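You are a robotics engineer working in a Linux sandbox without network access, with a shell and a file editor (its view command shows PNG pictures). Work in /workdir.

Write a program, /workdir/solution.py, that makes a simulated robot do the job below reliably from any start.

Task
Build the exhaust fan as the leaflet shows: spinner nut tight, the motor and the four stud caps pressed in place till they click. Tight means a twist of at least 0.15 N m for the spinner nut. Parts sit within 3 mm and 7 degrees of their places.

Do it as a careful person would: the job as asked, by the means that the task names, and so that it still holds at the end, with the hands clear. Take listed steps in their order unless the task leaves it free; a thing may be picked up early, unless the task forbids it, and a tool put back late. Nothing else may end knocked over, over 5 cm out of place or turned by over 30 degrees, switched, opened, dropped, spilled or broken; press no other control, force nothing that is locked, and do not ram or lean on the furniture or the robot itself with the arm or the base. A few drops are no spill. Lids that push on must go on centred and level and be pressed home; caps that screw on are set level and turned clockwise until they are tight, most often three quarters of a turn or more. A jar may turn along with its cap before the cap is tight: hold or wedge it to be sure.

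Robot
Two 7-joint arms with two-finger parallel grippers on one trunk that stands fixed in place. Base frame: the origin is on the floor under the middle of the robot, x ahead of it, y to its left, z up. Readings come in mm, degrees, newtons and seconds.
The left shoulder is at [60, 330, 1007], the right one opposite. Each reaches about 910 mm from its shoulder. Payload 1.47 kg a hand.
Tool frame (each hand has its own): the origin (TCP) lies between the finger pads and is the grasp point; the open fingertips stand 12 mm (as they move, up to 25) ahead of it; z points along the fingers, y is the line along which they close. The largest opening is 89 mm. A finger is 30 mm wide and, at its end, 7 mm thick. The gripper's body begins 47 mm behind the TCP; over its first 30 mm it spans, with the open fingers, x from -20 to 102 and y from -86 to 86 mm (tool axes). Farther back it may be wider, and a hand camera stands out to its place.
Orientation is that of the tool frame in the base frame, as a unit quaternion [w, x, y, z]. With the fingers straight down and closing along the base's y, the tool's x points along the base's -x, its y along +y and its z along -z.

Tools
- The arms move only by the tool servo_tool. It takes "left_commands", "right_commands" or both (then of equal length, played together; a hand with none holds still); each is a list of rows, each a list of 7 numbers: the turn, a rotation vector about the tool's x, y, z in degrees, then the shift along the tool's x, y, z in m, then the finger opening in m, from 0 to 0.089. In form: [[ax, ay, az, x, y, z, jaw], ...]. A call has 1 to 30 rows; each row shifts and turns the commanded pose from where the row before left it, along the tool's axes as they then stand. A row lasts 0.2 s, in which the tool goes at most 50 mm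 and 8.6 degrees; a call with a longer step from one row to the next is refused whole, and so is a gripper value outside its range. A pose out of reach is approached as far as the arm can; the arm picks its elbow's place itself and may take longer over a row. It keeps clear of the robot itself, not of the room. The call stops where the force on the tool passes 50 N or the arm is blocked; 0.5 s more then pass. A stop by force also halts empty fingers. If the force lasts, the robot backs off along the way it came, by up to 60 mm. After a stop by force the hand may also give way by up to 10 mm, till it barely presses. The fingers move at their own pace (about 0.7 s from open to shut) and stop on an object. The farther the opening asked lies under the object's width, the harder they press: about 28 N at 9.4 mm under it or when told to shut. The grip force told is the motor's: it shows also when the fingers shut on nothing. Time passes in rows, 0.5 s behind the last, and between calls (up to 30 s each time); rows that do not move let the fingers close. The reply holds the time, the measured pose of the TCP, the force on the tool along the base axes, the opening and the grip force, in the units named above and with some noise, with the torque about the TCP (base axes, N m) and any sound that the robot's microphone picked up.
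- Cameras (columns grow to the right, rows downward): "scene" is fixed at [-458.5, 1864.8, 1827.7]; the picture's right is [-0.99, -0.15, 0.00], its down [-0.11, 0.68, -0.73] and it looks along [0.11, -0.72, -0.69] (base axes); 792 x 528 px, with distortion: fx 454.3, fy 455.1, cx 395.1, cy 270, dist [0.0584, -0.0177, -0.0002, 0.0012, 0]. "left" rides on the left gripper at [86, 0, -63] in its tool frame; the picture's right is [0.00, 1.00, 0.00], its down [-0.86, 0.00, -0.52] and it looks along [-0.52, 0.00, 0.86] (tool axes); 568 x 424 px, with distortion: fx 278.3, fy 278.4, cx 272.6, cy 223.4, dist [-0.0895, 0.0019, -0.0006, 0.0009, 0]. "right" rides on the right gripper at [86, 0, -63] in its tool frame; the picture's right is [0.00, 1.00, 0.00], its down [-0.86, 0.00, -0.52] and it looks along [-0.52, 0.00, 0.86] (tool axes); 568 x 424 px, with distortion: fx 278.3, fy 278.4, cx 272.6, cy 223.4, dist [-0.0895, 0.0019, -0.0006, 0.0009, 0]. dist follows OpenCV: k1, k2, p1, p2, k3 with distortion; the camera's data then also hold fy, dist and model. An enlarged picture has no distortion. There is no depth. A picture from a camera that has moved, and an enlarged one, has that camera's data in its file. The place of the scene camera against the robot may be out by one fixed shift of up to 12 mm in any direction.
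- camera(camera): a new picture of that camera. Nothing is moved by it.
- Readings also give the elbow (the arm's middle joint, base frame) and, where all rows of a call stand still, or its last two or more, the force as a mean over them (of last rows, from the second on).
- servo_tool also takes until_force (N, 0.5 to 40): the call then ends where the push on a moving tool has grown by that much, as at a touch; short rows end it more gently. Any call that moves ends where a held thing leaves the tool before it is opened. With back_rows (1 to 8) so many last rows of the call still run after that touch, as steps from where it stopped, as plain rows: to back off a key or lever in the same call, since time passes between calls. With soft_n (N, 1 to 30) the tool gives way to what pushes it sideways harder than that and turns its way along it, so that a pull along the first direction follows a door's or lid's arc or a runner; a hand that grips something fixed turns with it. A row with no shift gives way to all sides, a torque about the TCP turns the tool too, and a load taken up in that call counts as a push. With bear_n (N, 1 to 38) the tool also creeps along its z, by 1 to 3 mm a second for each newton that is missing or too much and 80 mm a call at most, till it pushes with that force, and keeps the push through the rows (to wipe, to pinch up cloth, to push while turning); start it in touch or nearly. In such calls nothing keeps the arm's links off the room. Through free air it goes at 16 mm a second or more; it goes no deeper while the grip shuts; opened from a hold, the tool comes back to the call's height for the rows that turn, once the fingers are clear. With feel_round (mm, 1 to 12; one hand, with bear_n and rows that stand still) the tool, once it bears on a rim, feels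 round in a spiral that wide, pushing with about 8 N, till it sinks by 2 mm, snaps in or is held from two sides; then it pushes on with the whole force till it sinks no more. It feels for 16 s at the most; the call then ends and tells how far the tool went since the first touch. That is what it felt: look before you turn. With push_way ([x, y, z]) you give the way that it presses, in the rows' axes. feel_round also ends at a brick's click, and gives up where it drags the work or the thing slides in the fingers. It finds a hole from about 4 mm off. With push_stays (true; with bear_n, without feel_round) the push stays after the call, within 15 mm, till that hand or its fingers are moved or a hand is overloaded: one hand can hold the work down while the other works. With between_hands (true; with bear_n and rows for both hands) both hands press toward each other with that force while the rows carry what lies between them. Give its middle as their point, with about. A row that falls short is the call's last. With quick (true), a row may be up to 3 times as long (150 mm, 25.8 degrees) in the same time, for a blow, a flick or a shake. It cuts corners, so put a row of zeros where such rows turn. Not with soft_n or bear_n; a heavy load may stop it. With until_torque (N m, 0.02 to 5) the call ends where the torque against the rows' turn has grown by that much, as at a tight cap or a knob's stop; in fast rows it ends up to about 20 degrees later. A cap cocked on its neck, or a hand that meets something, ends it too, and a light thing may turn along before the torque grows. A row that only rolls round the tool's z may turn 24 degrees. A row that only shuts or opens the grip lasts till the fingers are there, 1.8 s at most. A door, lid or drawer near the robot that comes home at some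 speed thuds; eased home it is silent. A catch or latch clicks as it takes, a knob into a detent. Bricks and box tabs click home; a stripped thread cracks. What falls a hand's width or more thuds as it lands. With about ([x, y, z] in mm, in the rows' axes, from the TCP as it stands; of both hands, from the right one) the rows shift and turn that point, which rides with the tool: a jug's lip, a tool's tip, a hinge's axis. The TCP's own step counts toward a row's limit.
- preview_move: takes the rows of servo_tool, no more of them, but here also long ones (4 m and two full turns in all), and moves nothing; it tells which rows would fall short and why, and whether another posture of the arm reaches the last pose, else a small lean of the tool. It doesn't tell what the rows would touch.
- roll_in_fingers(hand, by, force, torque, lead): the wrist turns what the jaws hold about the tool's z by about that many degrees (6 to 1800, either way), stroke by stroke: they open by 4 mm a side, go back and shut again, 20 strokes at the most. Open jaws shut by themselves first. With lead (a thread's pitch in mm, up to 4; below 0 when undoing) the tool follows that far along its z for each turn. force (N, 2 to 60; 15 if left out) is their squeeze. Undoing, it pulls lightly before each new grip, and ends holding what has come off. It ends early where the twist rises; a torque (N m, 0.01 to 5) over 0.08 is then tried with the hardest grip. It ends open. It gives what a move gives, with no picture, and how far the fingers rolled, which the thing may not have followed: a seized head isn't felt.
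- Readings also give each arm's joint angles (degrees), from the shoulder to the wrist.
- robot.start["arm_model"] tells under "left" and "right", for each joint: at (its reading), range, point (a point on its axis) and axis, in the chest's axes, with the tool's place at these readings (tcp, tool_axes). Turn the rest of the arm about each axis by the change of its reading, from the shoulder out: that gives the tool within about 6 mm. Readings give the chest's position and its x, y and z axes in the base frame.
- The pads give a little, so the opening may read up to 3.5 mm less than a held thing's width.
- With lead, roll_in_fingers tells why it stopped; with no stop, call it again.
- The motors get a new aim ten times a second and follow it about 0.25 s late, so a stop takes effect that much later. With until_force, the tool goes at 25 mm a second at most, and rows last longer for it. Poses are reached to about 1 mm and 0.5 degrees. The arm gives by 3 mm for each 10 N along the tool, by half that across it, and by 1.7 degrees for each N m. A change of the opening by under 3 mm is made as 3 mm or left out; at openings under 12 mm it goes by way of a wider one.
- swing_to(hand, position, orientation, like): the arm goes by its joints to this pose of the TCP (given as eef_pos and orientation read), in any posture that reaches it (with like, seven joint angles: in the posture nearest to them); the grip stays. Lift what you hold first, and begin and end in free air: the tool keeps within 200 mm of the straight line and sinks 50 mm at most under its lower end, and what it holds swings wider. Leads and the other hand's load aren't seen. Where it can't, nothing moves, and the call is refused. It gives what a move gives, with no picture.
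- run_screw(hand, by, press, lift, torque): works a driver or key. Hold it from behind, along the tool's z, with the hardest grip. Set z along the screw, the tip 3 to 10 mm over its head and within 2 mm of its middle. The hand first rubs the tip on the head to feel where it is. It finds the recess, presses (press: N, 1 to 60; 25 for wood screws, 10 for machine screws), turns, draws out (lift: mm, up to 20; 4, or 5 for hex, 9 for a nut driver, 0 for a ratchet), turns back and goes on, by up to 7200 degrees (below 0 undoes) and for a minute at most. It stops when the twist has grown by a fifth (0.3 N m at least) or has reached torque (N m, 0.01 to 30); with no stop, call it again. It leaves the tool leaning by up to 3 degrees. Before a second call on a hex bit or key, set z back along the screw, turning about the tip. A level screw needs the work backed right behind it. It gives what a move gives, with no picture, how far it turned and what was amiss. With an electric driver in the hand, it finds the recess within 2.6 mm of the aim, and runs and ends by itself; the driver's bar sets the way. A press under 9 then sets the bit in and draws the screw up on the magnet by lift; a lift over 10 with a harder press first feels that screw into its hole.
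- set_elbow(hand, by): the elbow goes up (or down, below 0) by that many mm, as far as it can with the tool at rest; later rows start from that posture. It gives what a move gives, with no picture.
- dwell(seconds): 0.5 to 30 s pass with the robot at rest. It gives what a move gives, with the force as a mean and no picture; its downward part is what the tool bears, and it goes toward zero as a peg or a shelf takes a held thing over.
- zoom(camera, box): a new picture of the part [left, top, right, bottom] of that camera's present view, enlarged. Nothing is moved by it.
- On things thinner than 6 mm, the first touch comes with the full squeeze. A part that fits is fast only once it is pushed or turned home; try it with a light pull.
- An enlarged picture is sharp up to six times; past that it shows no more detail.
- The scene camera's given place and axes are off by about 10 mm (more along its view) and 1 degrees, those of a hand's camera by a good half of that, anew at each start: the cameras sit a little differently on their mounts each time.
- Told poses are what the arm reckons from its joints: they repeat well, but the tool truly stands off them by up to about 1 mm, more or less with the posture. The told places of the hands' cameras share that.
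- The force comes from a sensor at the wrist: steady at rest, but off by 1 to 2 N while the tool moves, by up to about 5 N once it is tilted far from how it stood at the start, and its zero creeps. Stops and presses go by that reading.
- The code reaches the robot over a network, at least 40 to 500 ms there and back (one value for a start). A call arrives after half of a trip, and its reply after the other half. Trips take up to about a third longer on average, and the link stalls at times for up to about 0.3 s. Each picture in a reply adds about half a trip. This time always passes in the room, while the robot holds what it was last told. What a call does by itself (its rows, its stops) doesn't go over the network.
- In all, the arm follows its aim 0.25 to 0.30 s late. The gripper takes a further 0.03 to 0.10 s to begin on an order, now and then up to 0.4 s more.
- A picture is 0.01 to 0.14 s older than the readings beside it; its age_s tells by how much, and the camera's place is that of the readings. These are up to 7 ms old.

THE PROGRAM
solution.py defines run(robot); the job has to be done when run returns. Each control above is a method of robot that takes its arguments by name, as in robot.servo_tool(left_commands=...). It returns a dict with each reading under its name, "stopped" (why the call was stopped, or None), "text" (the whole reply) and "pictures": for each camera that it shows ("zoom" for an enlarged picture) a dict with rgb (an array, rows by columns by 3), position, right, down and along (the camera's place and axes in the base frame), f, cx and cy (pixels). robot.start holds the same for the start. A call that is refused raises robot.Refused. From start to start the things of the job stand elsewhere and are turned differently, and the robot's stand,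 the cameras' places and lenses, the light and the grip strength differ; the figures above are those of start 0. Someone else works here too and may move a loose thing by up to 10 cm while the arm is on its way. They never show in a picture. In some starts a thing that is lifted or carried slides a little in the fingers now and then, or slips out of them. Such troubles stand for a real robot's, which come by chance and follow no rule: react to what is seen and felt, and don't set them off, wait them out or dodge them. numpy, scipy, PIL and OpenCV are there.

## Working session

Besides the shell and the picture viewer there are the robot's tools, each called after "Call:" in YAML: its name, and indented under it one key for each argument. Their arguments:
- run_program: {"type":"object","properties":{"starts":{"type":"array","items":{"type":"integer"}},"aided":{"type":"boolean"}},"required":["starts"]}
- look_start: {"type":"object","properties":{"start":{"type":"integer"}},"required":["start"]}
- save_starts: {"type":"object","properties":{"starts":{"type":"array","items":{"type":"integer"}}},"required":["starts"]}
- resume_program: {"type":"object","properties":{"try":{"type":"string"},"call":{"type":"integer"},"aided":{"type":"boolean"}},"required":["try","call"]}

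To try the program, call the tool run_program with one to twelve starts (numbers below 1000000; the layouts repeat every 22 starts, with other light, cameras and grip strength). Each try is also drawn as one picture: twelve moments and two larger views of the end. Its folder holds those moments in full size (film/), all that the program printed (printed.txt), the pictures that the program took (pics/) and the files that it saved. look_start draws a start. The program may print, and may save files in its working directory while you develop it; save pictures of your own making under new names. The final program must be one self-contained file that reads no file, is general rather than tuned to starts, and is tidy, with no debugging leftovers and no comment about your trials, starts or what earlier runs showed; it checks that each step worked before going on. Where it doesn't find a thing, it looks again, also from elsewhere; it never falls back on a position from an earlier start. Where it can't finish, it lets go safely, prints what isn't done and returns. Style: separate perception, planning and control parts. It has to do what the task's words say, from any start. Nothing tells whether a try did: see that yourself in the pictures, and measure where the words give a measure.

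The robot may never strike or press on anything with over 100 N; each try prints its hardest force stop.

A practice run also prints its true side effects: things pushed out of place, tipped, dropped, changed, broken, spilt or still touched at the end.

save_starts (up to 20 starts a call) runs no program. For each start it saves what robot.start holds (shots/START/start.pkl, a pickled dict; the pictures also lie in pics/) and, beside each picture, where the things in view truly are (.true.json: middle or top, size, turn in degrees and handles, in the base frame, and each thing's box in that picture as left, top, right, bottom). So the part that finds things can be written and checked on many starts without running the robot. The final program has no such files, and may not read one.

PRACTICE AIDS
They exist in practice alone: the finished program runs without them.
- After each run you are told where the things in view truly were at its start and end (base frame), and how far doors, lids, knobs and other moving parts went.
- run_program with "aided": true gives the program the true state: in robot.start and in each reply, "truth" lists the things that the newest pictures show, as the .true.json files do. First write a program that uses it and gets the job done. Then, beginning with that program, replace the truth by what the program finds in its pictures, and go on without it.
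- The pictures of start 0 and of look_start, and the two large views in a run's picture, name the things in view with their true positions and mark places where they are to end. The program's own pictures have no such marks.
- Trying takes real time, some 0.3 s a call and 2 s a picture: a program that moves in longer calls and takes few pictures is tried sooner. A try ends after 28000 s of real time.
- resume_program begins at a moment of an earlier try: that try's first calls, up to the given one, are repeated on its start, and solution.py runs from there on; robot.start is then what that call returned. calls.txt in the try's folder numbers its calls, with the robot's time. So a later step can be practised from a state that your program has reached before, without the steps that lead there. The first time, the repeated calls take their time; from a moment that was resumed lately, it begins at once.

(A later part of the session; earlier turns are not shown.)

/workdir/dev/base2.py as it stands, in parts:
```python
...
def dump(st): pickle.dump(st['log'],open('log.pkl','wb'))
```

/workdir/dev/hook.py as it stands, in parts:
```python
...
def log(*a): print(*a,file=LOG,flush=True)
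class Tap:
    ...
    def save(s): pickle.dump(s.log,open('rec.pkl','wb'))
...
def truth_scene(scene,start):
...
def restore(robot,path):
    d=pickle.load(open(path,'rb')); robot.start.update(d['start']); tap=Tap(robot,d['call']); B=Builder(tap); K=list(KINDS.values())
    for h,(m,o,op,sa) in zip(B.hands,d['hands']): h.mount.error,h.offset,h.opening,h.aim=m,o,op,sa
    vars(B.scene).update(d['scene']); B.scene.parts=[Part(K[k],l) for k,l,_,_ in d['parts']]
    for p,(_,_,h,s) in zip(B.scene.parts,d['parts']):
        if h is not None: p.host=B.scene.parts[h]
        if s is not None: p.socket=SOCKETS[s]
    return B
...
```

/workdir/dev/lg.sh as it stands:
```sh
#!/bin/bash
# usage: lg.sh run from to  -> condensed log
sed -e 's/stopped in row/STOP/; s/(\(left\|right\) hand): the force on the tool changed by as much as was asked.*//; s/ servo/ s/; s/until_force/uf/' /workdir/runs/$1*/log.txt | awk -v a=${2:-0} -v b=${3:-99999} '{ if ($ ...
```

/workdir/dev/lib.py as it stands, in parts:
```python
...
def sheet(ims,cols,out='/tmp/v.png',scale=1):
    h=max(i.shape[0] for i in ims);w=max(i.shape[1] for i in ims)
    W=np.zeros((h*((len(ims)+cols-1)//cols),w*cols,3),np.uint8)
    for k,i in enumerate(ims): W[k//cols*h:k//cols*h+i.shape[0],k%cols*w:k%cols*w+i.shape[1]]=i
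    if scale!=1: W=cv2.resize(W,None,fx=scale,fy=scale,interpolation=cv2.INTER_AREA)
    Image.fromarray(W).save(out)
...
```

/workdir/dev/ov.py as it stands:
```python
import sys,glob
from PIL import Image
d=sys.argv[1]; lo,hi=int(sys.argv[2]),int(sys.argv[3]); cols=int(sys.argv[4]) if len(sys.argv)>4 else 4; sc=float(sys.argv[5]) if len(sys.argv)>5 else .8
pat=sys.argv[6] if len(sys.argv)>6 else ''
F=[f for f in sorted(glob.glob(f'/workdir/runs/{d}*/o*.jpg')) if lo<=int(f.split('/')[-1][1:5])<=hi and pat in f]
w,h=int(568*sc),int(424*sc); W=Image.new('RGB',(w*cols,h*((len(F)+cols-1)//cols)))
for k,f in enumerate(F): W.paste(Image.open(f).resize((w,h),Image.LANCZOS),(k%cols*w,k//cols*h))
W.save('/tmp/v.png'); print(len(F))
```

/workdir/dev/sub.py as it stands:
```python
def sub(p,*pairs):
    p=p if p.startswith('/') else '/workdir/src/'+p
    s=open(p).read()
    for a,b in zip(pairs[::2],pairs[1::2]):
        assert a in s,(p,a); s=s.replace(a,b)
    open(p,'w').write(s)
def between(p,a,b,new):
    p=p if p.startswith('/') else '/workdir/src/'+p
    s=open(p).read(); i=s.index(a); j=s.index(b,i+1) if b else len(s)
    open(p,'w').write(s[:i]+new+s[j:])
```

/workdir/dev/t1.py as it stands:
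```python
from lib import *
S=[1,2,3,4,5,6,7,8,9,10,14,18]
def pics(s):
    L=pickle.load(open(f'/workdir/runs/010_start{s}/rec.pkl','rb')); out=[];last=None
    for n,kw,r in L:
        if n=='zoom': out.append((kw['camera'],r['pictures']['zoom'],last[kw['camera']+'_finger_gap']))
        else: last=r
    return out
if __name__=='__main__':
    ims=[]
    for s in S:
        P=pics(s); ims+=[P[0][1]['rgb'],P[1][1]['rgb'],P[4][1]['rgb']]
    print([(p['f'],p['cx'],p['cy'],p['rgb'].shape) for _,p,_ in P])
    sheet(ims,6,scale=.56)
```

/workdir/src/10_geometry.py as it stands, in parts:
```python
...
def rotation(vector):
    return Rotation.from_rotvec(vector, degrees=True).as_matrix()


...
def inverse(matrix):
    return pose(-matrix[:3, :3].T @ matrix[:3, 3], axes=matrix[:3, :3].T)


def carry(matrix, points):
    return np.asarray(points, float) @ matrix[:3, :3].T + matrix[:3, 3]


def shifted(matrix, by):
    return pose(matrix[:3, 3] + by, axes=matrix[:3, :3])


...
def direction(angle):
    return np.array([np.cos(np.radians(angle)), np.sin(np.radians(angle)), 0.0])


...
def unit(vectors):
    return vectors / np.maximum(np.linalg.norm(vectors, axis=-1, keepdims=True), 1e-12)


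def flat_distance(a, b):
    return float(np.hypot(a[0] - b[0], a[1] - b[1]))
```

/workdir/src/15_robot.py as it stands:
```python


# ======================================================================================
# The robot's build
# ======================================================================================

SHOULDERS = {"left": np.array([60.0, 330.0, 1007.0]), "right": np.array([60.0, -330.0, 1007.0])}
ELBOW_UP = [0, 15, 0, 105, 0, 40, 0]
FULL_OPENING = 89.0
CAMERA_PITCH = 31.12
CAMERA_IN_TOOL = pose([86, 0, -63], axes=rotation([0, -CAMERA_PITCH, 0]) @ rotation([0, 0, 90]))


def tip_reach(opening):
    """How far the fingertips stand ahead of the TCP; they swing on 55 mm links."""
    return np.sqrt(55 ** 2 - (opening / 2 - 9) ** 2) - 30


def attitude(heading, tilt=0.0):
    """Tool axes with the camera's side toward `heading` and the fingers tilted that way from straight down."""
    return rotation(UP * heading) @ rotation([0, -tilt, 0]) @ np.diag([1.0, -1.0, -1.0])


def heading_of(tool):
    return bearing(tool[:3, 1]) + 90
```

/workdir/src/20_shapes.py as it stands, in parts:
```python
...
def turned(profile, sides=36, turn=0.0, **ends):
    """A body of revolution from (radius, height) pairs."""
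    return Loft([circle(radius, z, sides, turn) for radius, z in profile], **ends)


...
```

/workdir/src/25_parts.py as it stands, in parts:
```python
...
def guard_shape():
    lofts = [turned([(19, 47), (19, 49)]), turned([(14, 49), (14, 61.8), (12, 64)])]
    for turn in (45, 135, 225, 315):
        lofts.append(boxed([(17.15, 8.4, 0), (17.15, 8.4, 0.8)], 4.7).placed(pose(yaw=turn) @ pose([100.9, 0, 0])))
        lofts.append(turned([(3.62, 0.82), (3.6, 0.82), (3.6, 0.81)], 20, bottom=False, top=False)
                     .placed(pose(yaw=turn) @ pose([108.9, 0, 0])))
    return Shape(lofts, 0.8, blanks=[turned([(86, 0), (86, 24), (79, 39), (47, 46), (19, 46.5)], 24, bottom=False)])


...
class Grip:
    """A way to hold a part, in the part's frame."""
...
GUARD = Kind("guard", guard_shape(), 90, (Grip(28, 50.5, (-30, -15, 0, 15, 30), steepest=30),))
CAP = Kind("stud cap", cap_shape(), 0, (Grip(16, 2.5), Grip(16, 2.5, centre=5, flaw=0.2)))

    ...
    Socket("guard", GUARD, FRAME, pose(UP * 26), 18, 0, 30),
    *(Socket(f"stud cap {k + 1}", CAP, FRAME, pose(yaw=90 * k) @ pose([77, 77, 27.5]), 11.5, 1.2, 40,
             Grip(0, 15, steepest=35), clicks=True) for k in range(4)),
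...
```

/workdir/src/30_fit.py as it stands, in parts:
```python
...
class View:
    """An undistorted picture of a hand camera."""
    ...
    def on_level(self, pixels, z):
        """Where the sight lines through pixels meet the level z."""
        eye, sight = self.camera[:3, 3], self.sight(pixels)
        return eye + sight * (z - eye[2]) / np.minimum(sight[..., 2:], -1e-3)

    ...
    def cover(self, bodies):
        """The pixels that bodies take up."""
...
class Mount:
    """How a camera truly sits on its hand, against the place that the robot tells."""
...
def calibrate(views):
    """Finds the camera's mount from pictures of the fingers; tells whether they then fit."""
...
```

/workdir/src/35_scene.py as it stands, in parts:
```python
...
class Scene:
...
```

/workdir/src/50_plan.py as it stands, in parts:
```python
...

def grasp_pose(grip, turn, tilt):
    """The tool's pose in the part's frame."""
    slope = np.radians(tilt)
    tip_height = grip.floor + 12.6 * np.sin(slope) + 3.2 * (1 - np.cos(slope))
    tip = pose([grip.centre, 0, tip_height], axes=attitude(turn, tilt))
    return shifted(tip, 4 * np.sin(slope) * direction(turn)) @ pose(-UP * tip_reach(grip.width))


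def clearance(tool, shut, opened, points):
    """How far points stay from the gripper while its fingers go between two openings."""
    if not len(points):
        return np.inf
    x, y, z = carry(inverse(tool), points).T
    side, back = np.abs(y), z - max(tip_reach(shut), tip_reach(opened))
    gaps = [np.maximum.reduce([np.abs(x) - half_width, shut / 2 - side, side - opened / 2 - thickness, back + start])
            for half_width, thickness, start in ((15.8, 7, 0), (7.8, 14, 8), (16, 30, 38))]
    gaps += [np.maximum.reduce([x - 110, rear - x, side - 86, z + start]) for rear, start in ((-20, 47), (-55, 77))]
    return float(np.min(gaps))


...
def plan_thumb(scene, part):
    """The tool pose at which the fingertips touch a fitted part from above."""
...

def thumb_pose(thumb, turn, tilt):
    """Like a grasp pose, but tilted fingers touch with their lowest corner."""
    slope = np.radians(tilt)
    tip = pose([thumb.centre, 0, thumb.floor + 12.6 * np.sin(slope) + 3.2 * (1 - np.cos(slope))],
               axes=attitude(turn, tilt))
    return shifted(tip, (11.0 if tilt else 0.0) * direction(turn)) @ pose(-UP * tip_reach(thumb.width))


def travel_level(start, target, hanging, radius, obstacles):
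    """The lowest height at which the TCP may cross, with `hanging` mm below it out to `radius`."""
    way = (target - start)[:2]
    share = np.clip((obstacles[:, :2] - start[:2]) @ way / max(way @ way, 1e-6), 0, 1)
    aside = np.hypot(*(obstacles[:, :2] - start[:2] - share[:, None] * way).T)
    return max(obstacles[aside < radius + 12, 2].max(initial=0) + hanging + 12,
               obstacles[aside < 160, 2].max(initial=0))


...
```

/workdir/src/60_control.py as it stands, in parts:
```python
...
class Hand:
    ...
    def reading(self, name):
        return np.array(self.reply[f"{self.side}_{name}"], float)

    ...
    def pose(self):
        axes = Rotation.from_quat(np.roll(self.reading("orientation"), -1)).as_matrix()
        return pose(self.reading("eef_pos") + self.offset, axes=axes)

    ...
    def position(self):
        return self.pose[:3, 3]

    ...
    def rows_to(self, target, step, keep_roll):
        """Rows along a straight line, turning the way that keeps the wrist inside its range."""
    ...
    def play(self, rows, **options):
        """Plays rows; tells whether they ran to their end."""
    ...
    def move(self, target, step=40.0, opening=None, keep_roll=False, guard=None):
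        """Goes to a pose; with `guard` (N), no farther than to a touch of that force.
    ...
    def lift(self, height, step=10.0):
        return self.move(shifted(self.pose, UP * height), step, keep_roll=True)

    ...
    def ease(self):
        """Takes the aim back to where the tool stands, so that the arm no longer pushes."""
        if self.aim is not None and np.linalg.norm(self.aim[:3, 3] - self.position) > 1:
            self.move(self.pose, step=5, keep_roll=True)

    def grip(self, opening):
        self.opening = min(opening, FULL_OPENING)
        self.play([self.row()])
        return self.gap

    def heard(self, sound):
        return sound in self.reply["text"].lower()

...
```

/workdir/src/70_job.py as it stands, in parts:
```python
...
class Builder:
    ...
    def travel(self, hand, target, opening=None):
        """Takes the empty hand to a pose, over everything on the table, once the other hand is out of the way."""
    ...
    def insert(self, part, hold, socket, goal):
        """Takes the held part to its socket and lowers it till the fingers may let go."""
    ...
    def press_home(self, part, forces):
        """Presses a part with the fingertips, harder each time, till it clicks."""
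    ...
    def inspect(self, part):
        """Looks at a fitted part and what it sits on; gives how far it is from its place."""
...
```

```bash
cd /workdir; W=190 dev/lg.sh 021 428 456 all | grep -v "SEE fit_host"; W=190 dev/lg.sh 021 457 570 | grep -v "SEE fit_host\|standing\|closely"
```

```text
 428  863.0 l s 4 {'uf': 8} [582.5, 349.3, 774.2] h2.5 t25.0 F [0.4, 0.3, 0.0] M [0.0, 0.05, -0.01] g 28.1 
 429  864.3 l s 1  [582.4, 348.9, 774.2] h2.4 t25.0 F [0.1, -0.2, -0.1] M [0.04, 0.0, 0.0] g 16.0 
 430  867.5 l s11  [582.1, 349.3, 881.1] h2.5 t25.0 F [0.0, -0.4, -0.2] M [0.06, 0.0, 0.01] g 16.0 
 431  871.9 l s14  [752.1, 57.6, 881.4] h-42.1 t25.5 F [-0.3, -0.2, -0.2] M [0.0, -0.03, 0.02] g 16.0 
 432  873.9 l s 5  [755.1, 57.4, 844.3] h-42.6 t25.8 F [-3.3, 0.7, 12.0] M [-0.02, 0.02, 0.02] g 16.0 
       SEE held cap 0.71 [760.16, 52.92, 814.02] yaw -132.6 lean 3.1 d [-0.6, 0.5, 0.4, 2.4, 3.1, 0.1]
 435  877.0 l s 4  [772.5, 38.3, 812.8] h-42.0 t28.2 F [1.8, -1.6, 2.6] M [0.08, -0.03, 0.01] g 16.0 
 436  878.9 l s 1  [773.6, 37.5, 812.8] h-42.6 t28.9 F [-0.2, 0.0, -0.3] M [-0.05, -0.01, 0.0] g 16.0 
 437  880.0 l s 1  [773.5, 38.5, 811.6] h-41.9 t28.9 F [-0.1, -0.4, 0.4] M [-0.01, -0.03, 0.02] g 16.0 
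 438  882.2 l s 6 {'uf': 6} [775.6, 36.7, 806.7] h-42.1 t28.9 F [2.9, -2.2, -0.1] M [-0.01, -0.04, 0.03] g 16.0 STOP 6 
 439  883.6 l s 1  [776.3, 39.0, 808.2] h-42.0 t29.1 F [3.8, -1.1, 1.2] M [-0.01, -0.03, 0.05] g 27.5 
 440  884.9 l s 2  [773.2, 38.7, 826.2] h-41.9 t28.9 F [-0.3, -0.2, -0.3] M [0.0, -0.02, 0.02] g 28.1 
 441  886.5 l s 3  [773.3, 38.6, 892.6] h-41.9 t28.9 F [0.2, -0.3, -0.5] M [0.01, 0.03, 0.0] g 28.1 
 442  888.5 l s 5  [763.8, 38.9, 892.3] h-22.6 t14.9 F [-0.1, -0.2, -0.1] M [0.03, 0.01, 0.0] g 88.7 
 443  890.1 l s 3  [764.2, 38.9, 848.8] h-22.6 t14.9 F [-0.1, -0.3, 0.3] M [0.03, 0.01, 0.01] g 88.7 
       SEE fit_seated cap 0.88 [779.11, 32.61, 768.03] yaw -130.6 lean 0.6 d [-0.5, 0.1, 0.4, 0.3, -0.5, 1.8]
 445  892.6 l s 2  [764.0, 38.5, 891.8] h-22.6 t14.9 F [0.2, -0.3, -0.2] M [0.04, 0.05, 0.0] g 88.7 
 446  894.7 l s 2  [781.4, 30.9, 892.3] h-27.5 t25.2 F [0.1, -0.2, -0.4] M [0.0, 0.0, 0.01] g 0.0 
 447  897.3 l s 4  [781.6, 30.6, 825.3] h-27.5 t25.2 F [0.1, -0.1, -0.2] M [-0.01, 0.02, 0.0] g 0.0 
 448  898.8 l s 3 {'uf': 5} [781.4, 30.7, 815.6] h-27.5 t25.1 F [0.0, 0.0, 0.1] M [-0.01, 0.02, 0.0] g 0.0 
 449  902.1 l s13 {'uf': 15} [780.2, 31.6, 812.6] h-27.1 t24.3 F [-0.2, -0.4, 1.3] M [0.0, 0.0, 0.0] g 0.0 STOP 12 
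 450  906.4 l s19 {'uf': 25} [779.7, 31.8, 812.2] h-27.1 t23.1 F [-2.2, 0.7, 3.6] M [0.06, 0.03, 0.02] g 0.0 STOP 17 
 451  912.0 l s29 {'uf': 40} [779.8, 31.6, 812.0] h-27.0 t22.8 F [-0.9, -0.1, 4.0] M [0.03, -0.01, 0.02] g 0.0 STOP 24 
 452  913.8 l s 4  [779.5, 31.6, 849.7] h-27.0 t22.8 F [-0.2, -0.5, -0.3] M [0.05, -0.02, 0.02] g 0.0 
 453  915.1 l s 2  [779.8, 31.4, 893.1] h-27.1 t22.7 F [-0.3, 0.1, -0.1] M [-0.02, -0.02, 0.0] g 0.0 
 454  916.4 l s 2  [762.7, 38.4, 892.1] h-22.4 t14.8 F [-0.7, -1.5, -0.4] M [0.2, -0.08, 0.07] g 88.7 
 455  918.2 l s 3  [762.8, 38.2, 848.6] h-22.6 t14.9 F [-0.2, -0.3, -0.3] M [0.03, -0.01, 0.01] g 88.7 
       SEE fit_seated cap 0.88 [779.3, 32.55, 767.6] yaw -133.3 lean 0.4 d [-0.3, 0.1, -0.0, 0.4, -0.0, -0.9]
CHECKPOINT studcap2 457
 468  939.1 l s 4  [750.3, 166.6, 844.3] h32.4 t16.0 F [-3.6, 0.9, 14.3] M [0.05, 0.18, 0.0] g 16.0 
       SEE held cap 0.57 [749.29, 168.08, 814.09] yaw -57.7 lean 0.3 d [-0.2, -0.9, 0.1, 0.4, 0.8, -0.1]
 474  948.6 l s 5 {'uf': 6} [775.4, 184.7, 806.0] h32.3 t16.7 F [2.4, 0.3, 0.4] M [0.05, -0.01, 0.01] g 16.0 STOP 5 
       SEE fit_seated cap 0.92 [774.11, 185.52, 768.38] yaw -58.3 lean 0.6 d [-0.6, 0.1, 0.7, 0.5, 0.4, -0.3]
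 485  967.4 l s13 {'uf': 15} [779.9, 183.6, 811.4] h-12.8 t14.3 F [-1.1, 0.2, 1.9] M [0.03, 0.06, 0.0] g 0.0 STOP 11 
 486  971.3 l s19 {'uf': 25} [779.3, 183.6, 810.5] h-12.9 t12.0 F [-1.8, 0.0, 3.9] M [0.06, 0.09, 0.02] g 0.0 STOP 15 
 487  976.8 l s29 {'uf': 40} [779.2, 184.0, 810.0] h-12.8 t10.5 F [-2.5, 0.4, 4.3] M [0.03, 0.11, 0.0] g 0.0 STOP 23 
       SEE fit_seated cap 0.92 [774.52, 185.26, 768.0] yaw -58.3 lean 0.6 d [-0.4, 0.0, 0.4, 0.4, 0.4, -0.3]
CHECKPOINT studcap3 493
       SEE held cap 0.74 [593.69, 193.47, 800.63] yaw -118.1 lean 0.2 d [-0.1, 0.1, 0.1, 0.1, 0.1, -0.0]
 510 1012.5 l s 6 {'uf': 6} [621.5, 178.8, 803.3] h-27.9 t1.1 F [-0.1, -0.4, 0.2] M [0.05, 0.06, -0.01] g 16.0 STOP 6 
       SEE fit_seated cap 0.85 [620.04, 180.48, 768.54] yaw -117.5 lean 0.6 d [-0.8, 0.5, 0.9, 0.4, 0.5, 0.6]
 521 1028.6 l s13 {'uf': 15} [621.3, 178.7, 808.3] h-13.3 t0.9 F [-0.1, -0.2, 2.6] M [0.06, 0.05, -0.01] g 0.0 STOP 9 
 522 1032.1 l s19 {'uf': 25} [621.2, 178.5, 807.6] h-13.3 t2.0 F [-1.1, 0.4, 3.1] M [0.02, 0.1, -0.01] g 0.0 heard: snap | STOP 13 
       SEE fit_seated cap 0.87 [619.92, 179.9, 767.04] yaw -118.0 lean 0.8 d [-0.8, 0.2, -0.6, 0.2, 0.8, 0.1]
CHECKPOINT studcap4 528
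       SEE held cap 0.83 [599.09, 9.05, 800.15] yaw -73.4 lean 0.2 d [-0.4, -0.7, -0.3, -0.1, -0.1, -0.0]
       SEE fit_seated cap 0.86 [625.28, 26.48, 768.26] yaw -71.4 lean 0.7 d [-0.8, 0.6, 0.6, 0.3, 0.7, 1.6]
 556 1085.9 l s13 {'uf': 15} [626.0, 25.0, 807.5] h-27.8 t1.0 F [0.2, -0.3, 0.3] M [0.03, 0.05, 0.0] g 0.0 heard: snap | STOP 10 
       SEE fit_seated cap 0.87 [625.52, 26.23, 766.98] yaw -71.3 lean 0.8 d [-0.8, 0.4, -0.7, 0.4, 0.7, 1.6]
```

```bash
cd /workdir; python dev/ov.py 021 428 530 4 0.8 _cap; ls runs/021*/o*cap.jpg | wc -l; python - <<'E'
import glob
from PIL import Image
F=[f for f in sorted(glob.glob('/workdir/runs/021*/o*.jpg')) if 'held' in f or 'seated_cap' in f]
F=F[:9]
w,h=454,339; W=Image.new('RGB',(w*3,h*3))
for k,f in enumerate(F): W.paste(Image.open(f).resize((w,h),Image.LANCZOS),(k%3*w,k//3*h))
W.save('/tmp/v.png')
E
```

```text
13
20
```

View /tmp/v.png

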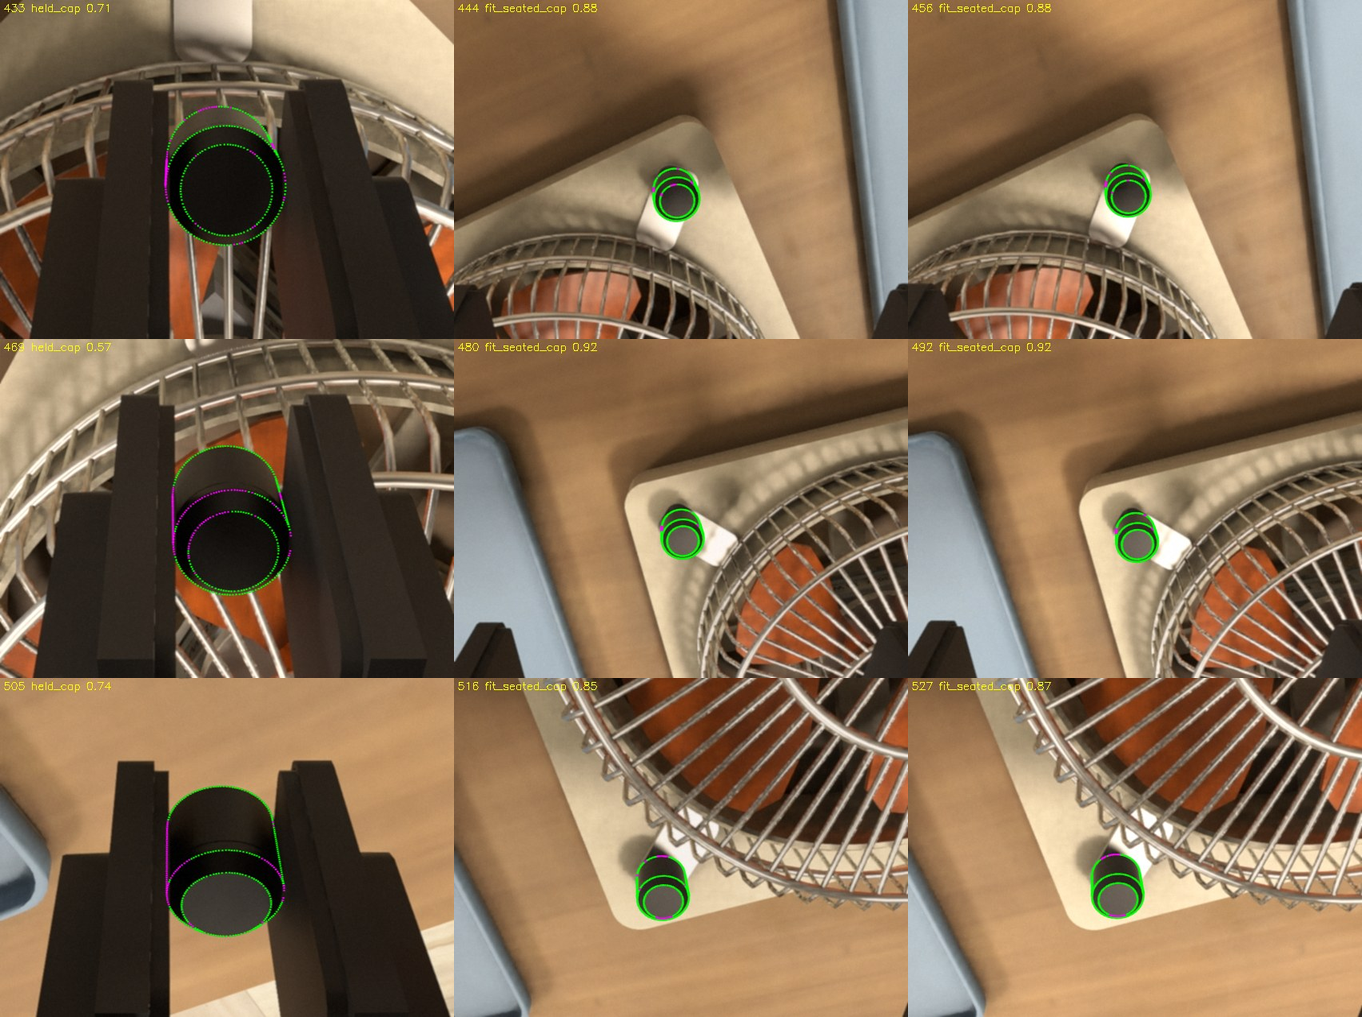

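```bash
cd /workdir; cat > solution.py <<'E'
import sys; sys.path.insert(0,'/workdir/dev')
from hook import *
def run(robot):
    B=restore(robot,'/workdir/runs/021_start0/cp_studcap2.pkl'); tap=B.left.robot; hand=h=B.left; F=B.scene.frame
    try:
        cap=[p for p in B.scene.parts if p.kind is CAP and p.socket][0]; tool=plan_thumb(B.scene,cap)
        B.travel(h,shifted(tool,UP*14),opening=0); h.move(shifted(tool,UP*2),step=5); h.play([h.row()]*3)
        F0,M0=h.reading('wrist_force'),h.reading('moment'); log('cap in tool',carry(inverse(h.pose),carry(cap.pose,UP*15)),'cap',cap.position)
        start=h.pose; sh=SHOULDERS['left']; out=start[:3,3]-sh; ax=unit(np.cross(UP,out))
        for depth in (8,16,24,32,40,48):
            aim=pose(sh,axes=rotation(ax*np.degrees(depth/np.linalg.norm(out))))@pose(-sh)@start
            h.play(h.rows_to(aim,2.2,True)+[h.row()]*3); h.aim=aim
            f,m=h.reading('wrist_force')-F0,(h.reading('moment')-M0)*1000; p=h.position+np.cross(f,m)/(f@f); p=p+f*(782.5-p[2])/f[2]
            log('   line of action at cap top',(p-cap.position)[:2].round(1),'f',f.round(1))
            if h.heard('snap') or f[2]>38: break
        h.ease(); h.lift(70)
        C=F.position
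        for ang in (180,195,):
          for r in (60,74,80,83,86,89):
            p=C+direction(ang)*(r+7)
            T=pose([*p[:2],814+6+tip_reach(0)],axes=attitude(ang-270,0)); B.travel(h,T) if r==60 else h.move(T,10)
            h.move(shifted(T,-UP*12),step=2,guard=2); log('   probe',ang,r,round(flat_distance(h.position,C)-7,1),'tip z',round(h.position[2]-tip_reach(0),1)); h.move(T,10)
    finally: tap.save()
E
```

```text
(no output)
```

Call:
resume_program:
  try: "021_start0"
  call: 457

```text
start 0: the program ran to its end; ended at 1011 s after 52 calls; force stops 0; side effects: none; picture: runs/022_start0/film.png
truly, at the start (base frame, mm): exhaust fan frame middle [702.0, 104.0, 762.0], turned -87.0 degrees; blade hub middle [772.0, -217.0, 755.0], turned -99.0 degrees; orange fan vane middle [598.0, -91.0, 753.0], turned -99.0 degrees; orange fan vane middle [582.0, -190.0, 753.0], turned -99.0 degrees; orange fan vane middle [659.0, -101.0, 753.0], turned -99.0 degrees; orange fan vane middle [643.0, -200.0, 753.0], turned -99.0 degrees; orange fan vane middle [720.0, -111.0, 753.0], turned -99.0 degrees; wire guard middle [723.0, 374.0, 776.0], turned -90.0 degrees; square motor middle [789.0, -112.0, 772.0], turned -99.0 degrees; spinner nut middle [705.0, -206.0, 753.0], turned -99.0 degrees; stud cap middle [591.0, 449.0, 751.0], turned -90.0 degrees; stud cap middle [591.0, 399.0, 751.0], turned -90.0 degrees; stud cap middle [591.0, 349.0, 751.0], turned -90.0 degrees; stud cap middle [591.0, 299.0, 751.0], turned -90.0 degrees; vane tray middle [689.0, -155.0, 747.0], turned -99.0 degrees; guard tray middle [691.0, 374.0, 746.0], turned -90.0 degrees
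truly, at the end (base frame, mm): exhaust fan frame middle [701.0, 105.0, 762.0], turned -87.0 degrees; blade hub middle [701.0, 105.0, 780.0], turned -94.0 degrees; orange fan vane middle [698.0, 62.0, 782.0], turned -93.0 degrees; orange fan vane middle [741.0, 89.0, 782.0], turned -21.0 degrees; orange fan vane middle [728.0, 138.0, 782.0], turned 51.0 degrees; orange fan vane middle [677.0, 141.0, 782.0], turned 123.0 degrees; orange fan vane middle [659.0, 94.0, 782.0], turned -166.0 degrees; wire guard middle [701.0, 105.0, 798.0], turned -87.0 degrees; square motor middle [701.0, 105.0, 772.0], turned -88.0 degrees; spinner nut middle [701.0, 105.0, 800.0], turned -84.0 degrees; stud cap middle [591.0, 449.0, 751.0], turned -90.0 degrees; stud cap middle [591.0, 399.0, 751.0], turned -90.0 degrees; stud cap middle [781.0, 31.0, 777.0], turned -138.0 degrees; stud cap middle [591.0, 299.0, 751.0], turned -90.0 degrees; vane tray middle [688.0, -155.0, 747.0], turned -99.0 degrees; guard tray middle [691.0, 374.0, 746.0], turned -90.0 degrees
```

```bash
cd /workdir; W=170 dev/lg.sh 022 457 470 all; grep -B1 probe runs/022*/log.txt | grep -v '^--' | sed 's/stopped.*//' | cut -c1-130
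```

```text
 458  921.7 l s 2  [762.9, 38.5, 892.4] h-22.6 t14.8 F [-0.2, -0.4, -0.4] M [0.05, 0.0, 0.01] g 88.7 
 459  923.6 l s 2  [781.6, 30.5, 893.1] h-27.4 t24.8 F [-0.2, -0.1, -0.1] M [-0.01, 0.0, 0.0] g 0.0 
 460  925.5 l s 4  [781.2, 30.9, 824.2] h-27.3 t25.4 F [-0.2, 0.4, -0.3] M [-0.07, -0.01, -0.02] g 0.0 
 461  927.1 l s 3  [781.6, 30.5, 812.4] h-27.3 t25.1 F [-0.3, -0.5, 1.0] M [0.02, -0.01, 0.02] g 0.0 
 462  928.6 l s 3  [781.5, 30.7, 812.3] h-27.3 t25.1 F [-0.2, -0.6, 1.4] M [0.01, 0.0, 0.02] g 0.0 
cap in tool [-13.57445523   0.28911274  26.54817156] cap [779.5887055   32.44896079 767.64384853]
 463  930.9 l s 7  [781.5, 30.6, 812.0] h-27.3 t25.3 F [-1.4, -0.5, 8.1] M [0.03, 0.04, 0.03] g 0.0 
   line of action at cap top [0.3 2.3] f [-1.2  0.1  6.7]
 464  933.3 l s 7  [781.3, 30.4, 811.8] h-27.2 t25.3 F [-1.4, -0.2, 13.9] M [0.03, 0.05, 0.01] g 0.0 
   line of action at cap top [-0.4 -0.1] f [-1.2  0.4 12.5]
 465  935.6 l s 7  [780.1, 30.3, 810.9] h-27.3 t25.1 F [-1.9, 0.0, 20.2] M [0.07, 0.11, 0.01] g 0.0 
   line of action at cap top [-3.7  1.5] f [-1.7  0.6 18.8]
 466  938.0 l s 7  [780.2, 30.3, 810.8] h-27.3 t24.9 F [-1.6, 0.2, 26.9] M [0.09, 0.11, 0.02] g 0.0 
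   line of action at cap top [-3.1  1.5] f [-1.4  0.8 25.5]
 467  940.9 l s 7  [781.1, 30.9, 812.4] h-27.3 t24.9 F [-1.8, 0.2, 3.9] M [0.05, 0.05, 0.02] g 0.0 stops so far: 1 | STOP 7 (left hand): the arm was blocked; the commande
   line of action at cap top [-1.   4.6] f [-1.6  0.8  2.5]
 468  943.2 l s 7  [780.8, 30.8, 812.1] h-27.2 t25.0 F [-1.2, 0.1, 10.2] M [0.03, 0.03, 0.02] g 0.0 stops so far: 1
   line of action at cap top [ 0.2 -0.3] f [-1.   0.7  8.8]
 469  946.1 l s10  [787.5, 27.3, 849.1] h-27.2 t27.5 F [-0.3, 0.0, -0.3] M [-0.03, -0.04, 0.0] g 0.0 stops so far: 1
 470  948.5 l s 7  [787.5, 26.9, 919.4] h-27.2 t27.5 F [-0.3, -0.1, -0.4] M [0.0, -0.04, 0.01] g 0.0 stops so far: 1
 473  955.4 l servo 6 {'until_force': 2} [633.4, 104.2, 839.1] h269.8 t0.4 F [0.1, -0.2, 0.6] M [0.05, 0.07, 0.0] g 0.0 stops so f
   probe 180 60 59.8 tip z 815.0
 476  959.7 l servo 6 {'until_force': 2} [619.2, 104.5, 839.1] h-89.7 t0.3 F [0.1, -0.4, 0.6] M [0.05, 0.05, -0.02] g 0.0 stops so
   probe 180 74 74.0 tip z 815.0
 479  964.3 l servo 6 {'until_force': 2} [612.6, 104.3, 834.4] h269.8 t0.3 F [0.3, -0.5, 0.1] M [0.05, 0.06, -0.01] g 0.0 stops so
   probe 180 80 80.6 tip z 810.3
 482  968.9 l servo 7 {'until_force': 2} [610.6, 105.1, 832.4] h269.8 t0.3 F [0.0, -0.5, 0.2] M [0.07, 0.02, 0.0] g 0.0 stops so f
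   probe 180 83 82.6 tip z 808.3
 485  973.5 l servo 6 {'until_force': 2} [606.8, 104.3, 832.1] h269.8 t0.3 F [0.1, -0.5, 0.2] M [0.06, 0.03, 0.01] g 0.0 stops so 
   probe 180 86 86.4 tip z 808.0
 488  978.1 l servo 6 {'until_force': 2} [604.4, 104.6, 832.5] h-89.7 t0.4 F [0.0, -0.4, 0.3] M [0.04, 0.03, -0.01] g 0.0 stops so
   probe 180 89 88.8 tip z 808.4
 493  985.7 l servo 7 {'until_force': 2} [634.9, 87.1, 838.9] h-75.2 t0.1 F [0.4, -0.6, 0.6] M [0.07, 0.05, -0.01] g 0.0 stops so 
   probe 195 60 60.5 tip z 814.8
 496  990.0 l servo 7 {'until_force': 2} [622.8, 83.3, 839.1] h-74.7 t0.0 F [0.4, -0.4, 0.5] M [0.07, 0.05, -0.01] g 0.0 stops so 
   probe 195 74 73.2 tip z 815.0
 499  994.8 l servo 7 {'until_force': 2} [616.2, 81.7, 833.7] h-75.2 t0.0 F [-0.3, -0.2, 0.5] M [0.04, 0.02, -0.01] g 0.0 stops so
   probe 195 80 80.0 tip z 809.6
 502  999.6 l servo 6 {'until_force': 2} [613.1, 81.0, 831.7] h-75.2 t0.0 F [0.2, -0.3, 0.2] M [0.04, 0.04, -0.01] g 0.0 stops so 
   probe 195 83 83.2 tip z 807.6
 505 1004.3 l servo 7 {'until_force': 2} [610.3, 79.9, 831.9] h-75.2 t0.1 F [0.5, -0.3, 0.3] M [0.04, 0.1, 0.0] g 0.0 stops so far
   probe 195 86 86.2 tip z 807.8
 508 1009.1 l servo 7 {'until_force': 2} [607.4, 79.6, 832.3] h-75.2 t0.2 F [0.2, -0.3, 0.4] M [0.03, 0.05, 0.0] g 0.0 stops so fa
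   probe 195 89 89.0 tip z 808.2
```

```bash
cd /workdir/dev; python - <<'E'
from sub import *
sub('25_parts.py','turned([(86, 0), (86, 24), (79, 39), (47, 46), (19, 46.5)], 24, bottom=False)','turned([(86, 0), (86, 24), (81.5, 46.5), (19, 46.5)], 24, bottom=False)',
'(Grip(16, 2.5), Grip(16, 2.5, centre=5, flaw=0.2))','tuple(Grip(16, 2.5, centre=centre, flaw=centre / 20) for centre in (0, 5, 9))',
'11.5, 1.2, 40,','11.5, 7, 40,')
sub('15_robot.py','''FULL_OPENING = 89.0
''','''FULL_OPENING = 89.0
FINGER_HALF_WIDTH = 15.8
''')
between('50_plan.py','def grasp_pose','def clearance','''def fingertip_pose(grip, turn, tilt, ahead):
    """The tool's pose in the part's frame, with the middle of the fingertips `ahead` of the grip's centre."""
    tip = pose([grip.centre, 0, grip.floor + FINGER_HALF_WIDTH * np.sin(np.radians(tilt))], axes=attitude(turn, tilt))
    return shifted(tip, ahead * direction(turn)) @ pose(-UP * tip_reach(grip.width))


def grasp_pose(grip, turn, tilt):
    return fingertip_pose(grip, turn, tilt, 4 * np.sin(np.radians(tilt)))


def thumb_pose(thumb, turn, tilt):
    """Tilted fingers press with their lowest corner."""
    return fingertip_pose(thumb, turn, tilt, FINGER_HALF_WIDTH * np.cos(np.radians(tilt)) if tilt else 0.0)


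''')
between('50_plan.py','''def thumb_pose(thumb, turn, tilt):
    """Like''','def travel_level','')
sub('50_plan.py','((15.8, 7, 0),','((FINGER_HALF_WIDTH, 7, 0),')
E
cd ..; cat > solution.py <<'E'
import sys; sys.path.insert(0,'/workdir/dev')
from hook import *
def run(robot):
    B=restore(robot,'/workdir/runs/021_start0/cp_studcap3.pkl'); tap=B.left.robot; hand=h=B.left; F=B.scene.frame
    try:
        for cap in [p for p in B.scene.parts if p.kind is CAP and p.socket]:
            print(B.inspect(cap).round(1))
            print(B.press_home(cap,(12,16,20,25,30,40)))
            print(B.inspect(cap).round(1))
    finally: tap.save()
E
```

```text
(no output)
```

Call:
resume_program:
  try: "021_start0"
  call: 493

```text
start 0: the program ran to its end; ended at 1064 s after 37 calls; force stops 0; side effects: none; picture: runs/023_start0/film.png
truly, at the start (base frame, mm): exhaust fan frame middle [702.0, 104.0, 762.0], turned -87.0 degrees; blade hub middle [772.0, -217.0, 755.0], turned -99.0 degrees; orange fan vane middle [598.0, -91.0, 753.0], turned -99.0 degrees; orange fan vane middle [582.0, -190.0, 753.0], turned -99.0 degrees; orange fan vane middle [659.0, -101.0, 753.0], turned -99.0 degrees; orange fan vane middle [643.0, -200.0, 753.0], turned -99.0 degrees; orange fan vane middle [720.0, -111.0, 753.0], turned -99.0 degrees; wire guard middle [723.0, 374.0, 776.0], turned -90.0 degrees; square motor middle [789.0, -112.0, 772.0], turned -99.0 degrees; spinner nut middle [705.0, -206.0, 753.0], turned -99.0 degrees; stud cap middle [591.0, 449.0, 751.0], turned -90.0 degrees; stud cap middle [591.0, 399.0, 751.0], turned -90.0 degrees; stud cap middle [591.0, 349.0, 751.0], turned -90.0 degrees; stud cap middle [591.0, 299.0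, 751.0], turned -90.0 degrees; vane tray middle [689.0, -155.0, 747.0], turned -99.0 degrees; guard tray middle [691.0, 374.0, 746.0], turned -90.0 degrees
truly, at the end (base frame, mm): exhaust fan frame middle [701.0, 105.0, 762.0], turned -88.0 degrees; blade hub middle [701.0, 105.0, 780.0], turned -94.0 degrees; orange fan vane middle [698.0, 62.0, 782.0], turned -94.0 degrees; orange fan vane middle [741.0, 89.0, 782.0], turned -22.0 degrees; orange fan vane middle [729.0, 138.0, 782.0], turned 50.0 degrees; orange fan vane middle [678.0, 141.0, 782.0], turned 122.0 degrees; orange fan vane middle [659.0, 94.0, 782.0], turned -166.0 degrees; wire guard middle [701.0, 104.0, 798.0], turned -88.0 degrees; square motor middle [701.0, 105.0, 772.0], turned -88.0 degrees; spinner nut middle [701.0, 105.0, 800.0], turned -84.0 degrees; stud cap middle [781.0, 31.0, 776.0], turned -138.0 degrees; stud cap middle [775.0, 185.0, 776.0], turned -73.0 degrees; guard tray middle [691.0, 374.0, 746.0], turned -90.0 degrees; exhaust fan leaflet middle [1032.0, 117.0, 873.0], turned -80.0 degrees; vane tray middle [688.0, -155.0, 747.0], turned -99.0 degrees
[-0.4  0.1 -0.6  0.4 -0.  -0.2]
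True
[-0.4  0.2 -1.1  0.6 -0.5 -1.5]
[-0.4  0.2 -0.7  0.8  0.1  0.1]
False
[-0.4  0.2 -0.8  0.9 -0.1 -0.1]
```

```bash
cd /workdir; W=170 dev/lg.sh 023 493 570 | grep -v fit_host
```

```text
       SEE fit_seated cap 0.84 [779.59, 32.23, 767.05] yaw -132.9 lean 0.4 d [-0.4, 0.1, -0.6, 0.4, -0.0, -0.2]
 502  996.8 l s11 {'uf': 12} [783.5, 28.8, 812.3] h-27.6 t24.0 F [-0.5, 0.2, 1.2] M [0.01, 0.0, -0.01] g 0.0 STOP 10 
 503  999.9 l s13 {'uf': 16} [783.8, 29.0, 812.2] h-27.5 t22.8 F [0.2, -0.3, 1.7] M [0.04, 0.04, 0.0] g 0.0 STOP 11 
 504 1003.5 l s16 {'uf': 20} [783.6, 29.0, 812.1] h-27.4 t22.4 F [0.5, -0.3, 2.2] M [0.02, -0.01, 0.0] g 0.0 STOP 13 
 505 1007.8 l s19 {'uf': 25} [783.6, 29.1, 812.1] h-27.3 t22.1 F [0.4, -0.3, 3.6] M [0.04, -0.03, 0.01] g 0.0 STOP 17 
 506 1012.6 l s22 {'uf': 30} [783.5, 28.8, 811.2] h-27.2 t22.4 F [-0.1, -0.1, 2.9] M [0.02, 0.05, 0.01] g 0.0 heard: snap | STOP 19 
       SEE fit_seated cap 0.83 [779.73, 31.81, 766.6] yaw -134.2 lean 0.8 d [-0.4, 0.2, -1.0, 0.6, -0.5, -1.5]
       SEE fit_seated cap 0.90 [773.65, 185.72, 767.09] yaw -57.7 lean 0.8 d [-0.5, 0.2, -0.6, 0.8, 0.0, 0.1]
 520 1036.7 l s11 {'uf': 12} [782.3, 182.7, 810.0] h-12.8 t13.9 F [-0.7, -0.2, 1.8] M [0.07, 0.06, 0.0] g 0.0 STOP 10 
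 521 1039.5 l s13 {'uf': 16} [782.3, 182.9, 809.9] h-12.7 t13.0 F [-0.4, 0.3, 1.2] M [-0.01, 0.08, -0.02] g 0.0 STOP 10 
 522 1042.9 l s16 {'uf': 20} [781.9, 182.3, 809.3] h-12.9 t10.6 F [-0.6, 0.3, 2.3] M [0.04, 0.06, -0.02] g 0.0 STOP 12 
 523 1047.0 l s19 {'uf': 25} [783.1, 182.3, 809.6] h-12.9 t9.9 F [0.8, 0.1, 2.0] M [0.0, 0.03, -0.01] g 0.0 STOP 16 
 524 1051.3 l s22 {'uf': 30} [783.3, 182.3, 809.4] h-12.9 t9.2 F [-1.8, -0.2, 4.4] M [0.06, 0.13, -0.01] g 0.0 STOP 17 
 525 1056.9 l s29 {'uf': 40} [783.3, 182.3, 809.3] h-12.9 t8.9 F [-2.5, 0.3, 4.7] M [0.03, 0.13, 0.01] g 0.0 STOP 24 
       SEE fit_seated cap 0.90 [773.73, 185.87, 766.98] yaw -57.9 lean 0.9 d [-0.5, 0.2, -0.7, 0.9, -0.2, -0.1]
```

```bash
cd /workdir/dev; cat > t6.py <<'E'
from t1 import *
np.set_printoptions(suppress=True,linewidth=220,precision=2)
def load(s):
    try: return pickle.load(open(f'/tmp/views{s}.pkl','rb'))
    except Exception: pass
    P=pics(s); M=[Mount(),Mount()]; V=[View(p,M[c=='right'],g) for c,p,g in P]
    calibrate([V[3],V[2]]); calibrate([V[6],V[5]])
    R=[(P[i][1],M[P[i][0]=='right'].error,P[i][2]) for i in (0,1,4)]; pickle.dump(R,open(f'/tmp/views{s}.pkl','wb')); return R
def views(s):
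    out=[]
    for p,e,g in load(s): m=Mount(); m.error=e; out.append(View(p,m,g))
    return out
if __name__=='__main__':
  for s in S:
    sc=Scene(); 
    from hook import truth_scene
    truth_scene(sc,s)
    for vi,v in enumerate(views(s)):
        if vi==1: continue
        L=np.log(v.image+4); W=v.on_level(np.stack(np.meshgrid(np.arange(v.size[0]),np.arange(v.size[1])),-1),740)
        reg=(W[...,0]>520)&(W[...,0]<900)&(W[...,1]>-450)&(W[...,1]<650)&(v.cover(v.fingers)==0)
        T=np.median(L[reg],0); D=L-T; F=np.stack([D[...,0]-D[...,2],D[...,1]-(D[...,0]+D[...,2])/2,D.mean(-1)],-1)
        o=f'{s:2d}{"LMR"[vi]} T{T[0]-T[2]:.2f} '
        for name,m in [('tab',reg&(abs(F[...,0])<.3)),('tray',reg&(F[...,0]<-.8))]+[(k.name[-5:],cv2.erode(v.cover([p for p in sc.parts if p.kind is k]),np.ones((3,3)))>0) for k in ((FRAME,CAP) if vi==0 else (MOTOR,HUB,VANE,NUT))]:
            m=m&reg; q=np.percentile(F[m],(10,50,90) if name!='tab' else (1,50,99),axis=0); o+=f'{name} w{q[0,0]:.2f}/{q[1,0]:.2f}/{q[2,0]:.2f} g{q[1,1]:.2f} l{q[0,2]:.1f}/{q[1,2]:.1f}/{q[2,2]:.1f} | ' if name not in('tab','tray') or vi==0 else ''
        print(o.replace('0.','.'))
E
python t6.py
```

```text
 1L T.40 tab w-.24/.12/.23 g-.02 l-.9/-.0/.5 | tray w-.85/-.82/-.80 g-.04 l-1.0/-.9/-.9 | frame w-.20/-.16/.01 g-.02 l-.4/.2/.5 | d cap w-.59/-.43/-.34 g-.07 l-1.1/-.4/.0 | 
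 1R T.55 motor w-.60/-.43/-.39 g-.05 l-.5/-.2/.0 | hub w-.42/-.37/-.36 g-.04 l.1/.3/.5 | vane w.40/.67/.98 g-.09 l-.7/-.3/.0 | r nut w-.61/-.40/-.34 g-.05 l-1.8/-1.4/-1.2 | 
 2L T.31 tab w-.23/.10/.21 g-.01 l-1.0/-.0/.5 | tray w-.92/-.83/-.81 g-.02 l-.9/-.7/-.3 | frame w-.21/-.17/-.02 g-.00 l-.4/.2/.5 | d cap w-.71/-.45/-.36 g-.05 l-1.1/-.5/.0 | 
 2R T.42 motor w-.53/-.40/-.36 g-.05 l-.7/-.3/-.2 | hub w-.39/-.35/-.34 g-.04 l.2/.4/.5 | vane w.31/.73/1.03 g-.10 l-.7/-.5/-.2 | r nut w-.55/-.42/-.39 g-.06 l-1.2/-.9/-.7 | 
 3L T.36 tab w-.25/.08/.17 g-.01 l-1.0/-.0/.5 | tray w-.88/-.85/-.80 g-.03 l-.9/-.8/-.3 | frame w-.24/-.21/-.09 g-.01 l-.4/.2/.5 | d cap w-.62/-.49/-.40 g-.05 l-1.0/-.3/-.0 | 
 3R T.39 motor w-.55/-.43/-.40 g-.04 l-.4/-.1/-.0 | hub w-.40/-.37/-.37 g-.03 l.2/.4/.5 | vane w.35/.71/.99 g-.09 l-.6/-.4/-.2 | r nut w-.63/-.45/-.42 g-.04 l-1.3/-1.0/-.9 | Traceback (most recent call last):
  File "/workdir/dev/t6.py", line 25, in <module>
    m=m&reg; q=np.percentile(F[m],(10,50,90) if name!='tab' else (1,50,99),axis=0); o+=f'{name} w{q[0,0]:.2f}/{q[1,0]:.2f}/{q[2,0]:.2f} g{q[1,1]:.2f} l{q[0,2]:.1f}/{q[1,2]:.1f}/{q[2,2]:.1f} | ' if name not in('tab','tray') or vi==0 else ''
               ~~~~~~~~~~~~~^^^^^^^^^^^^^^^^^^^^^^^^^^^^^^^^^^^^^^^^^^^^^^^^^^^^^^
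    return _quantile_unchecked(
        a, q, axis, out, overwrite_input, method, keepdims, weights)
    return _ureduce(a,
                    func=_quantile_ureduce_func,
    ...<5 lines>...
                    overwrite_input=overwrite_input,
                    method=method)
    r = func(a, **kwargs)
    result = _quantile(arr,
                       quantiles=q,
    ...<2 lines>...
                       out=out,
                       weights=wgt)
    slices_having_nans = np.isnan(arr[-1, ...])
                                  ~~~^^^^^^^^^
IndexError: index -1 is out of bounds for axis 0 with size 0
```

```bash
cd /workdir/dev; cat > t7.py <<'E'
from t6 import *
ims=[]
for s in (1,2,4,6,9,14):
    for vi,v in enumerate(views(s)):
        if vi==1: continue
        L=np.log(v.image+4); W=v.on_level(np.stack(np.meshgrid(np.arange(v.size[0]),np.arange(v.size[1])),-1),740)
        reg=(W[...,0]>490)&(W[...,0]<900)&(W[...,1]>-500)&(W[...,1]<750)&(v.cover(v.fingers)==0)
        w=L[...,0]-L[...,2]; h,e=np.histogram(w[reg],np.arange(-1,2,.02)); h=np.convolve(h,np.ones(5),'same'); w0=e[h.argmax()]+.01; w=w-w0
        l=L.mean(-1); l-=np.median(l[reg&(abs(w)<.06)]); print(s,vi,round(w0,2),np.percentile(w[reg&(abs(w)<.2)],(2,10,90,98)),np.median(w[reg&(w<-.65)]),np.median(l[reg&(w<-.65)]))
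        a=cv2.applyColorMap(np.uint8(np.clip((w+1.1)/2,0,1)*255),cv2.COLORMAP_TURBO)[...,::-1]; b=cv2.applyColorMap(np.uint8(np.clip((l+1.5)/2.1,0,1)*255),cv2.COLORMAP_TURBO)[...,::-1]
        x0=160 if vi==0 else 60
        ims+=[i[100:380,x0:x0+(400 if vi==0 else 330)] for i in (a,b)]
sheet(ims,4,scale=1)
E
python t7.py
```

```text
1 0 0.55 [-0.17 -0.11  0.05  0.07] -0.7629800319671645 0.14362693
1 2 0.61 [-0.15 -0.08  0.05  0.07] -0.7906116104125991 -0.09861851
2 0 0.45 [-0.18 -0.11  0.05  0.07] -0.7717942714691175 0.19275355
2 2 0.53 [-0.16 -0.09  0.03  0.05] -0.8094733047485365 -0.121221066
4 0 0.67 [-0.15 -0.11  0.03  0.05] -0.801886482238771 0.047939777
4 2 0.65 [-0.15 -0.12  0.02  0.05] -0.8209780693054214 0.09217024
6 0 0.59 [-0.18 -0.1   0.05  0.07] -0.7978795433044448 0.055912256
6 2 0.57 [-0.12 -0.09  0.03  0.05] -0.8072760772705092 0.04215336
9 0 0.37 [-0.17 -0.1   0.05  0.07] -0.7699004364013684 0.082782745
9 2 0.43 [-0.16 -0.08  0.04  0.06] -0.783348255157472 -0.10577464
14 0 0.45 [-0.18 -0.11  0.04  0.06] -0.7961849689483655 0.062450886
14 2 0.51 [-0.15 -0.1   0.03  0.05] -0.8096268272399916 -0.07056522
```

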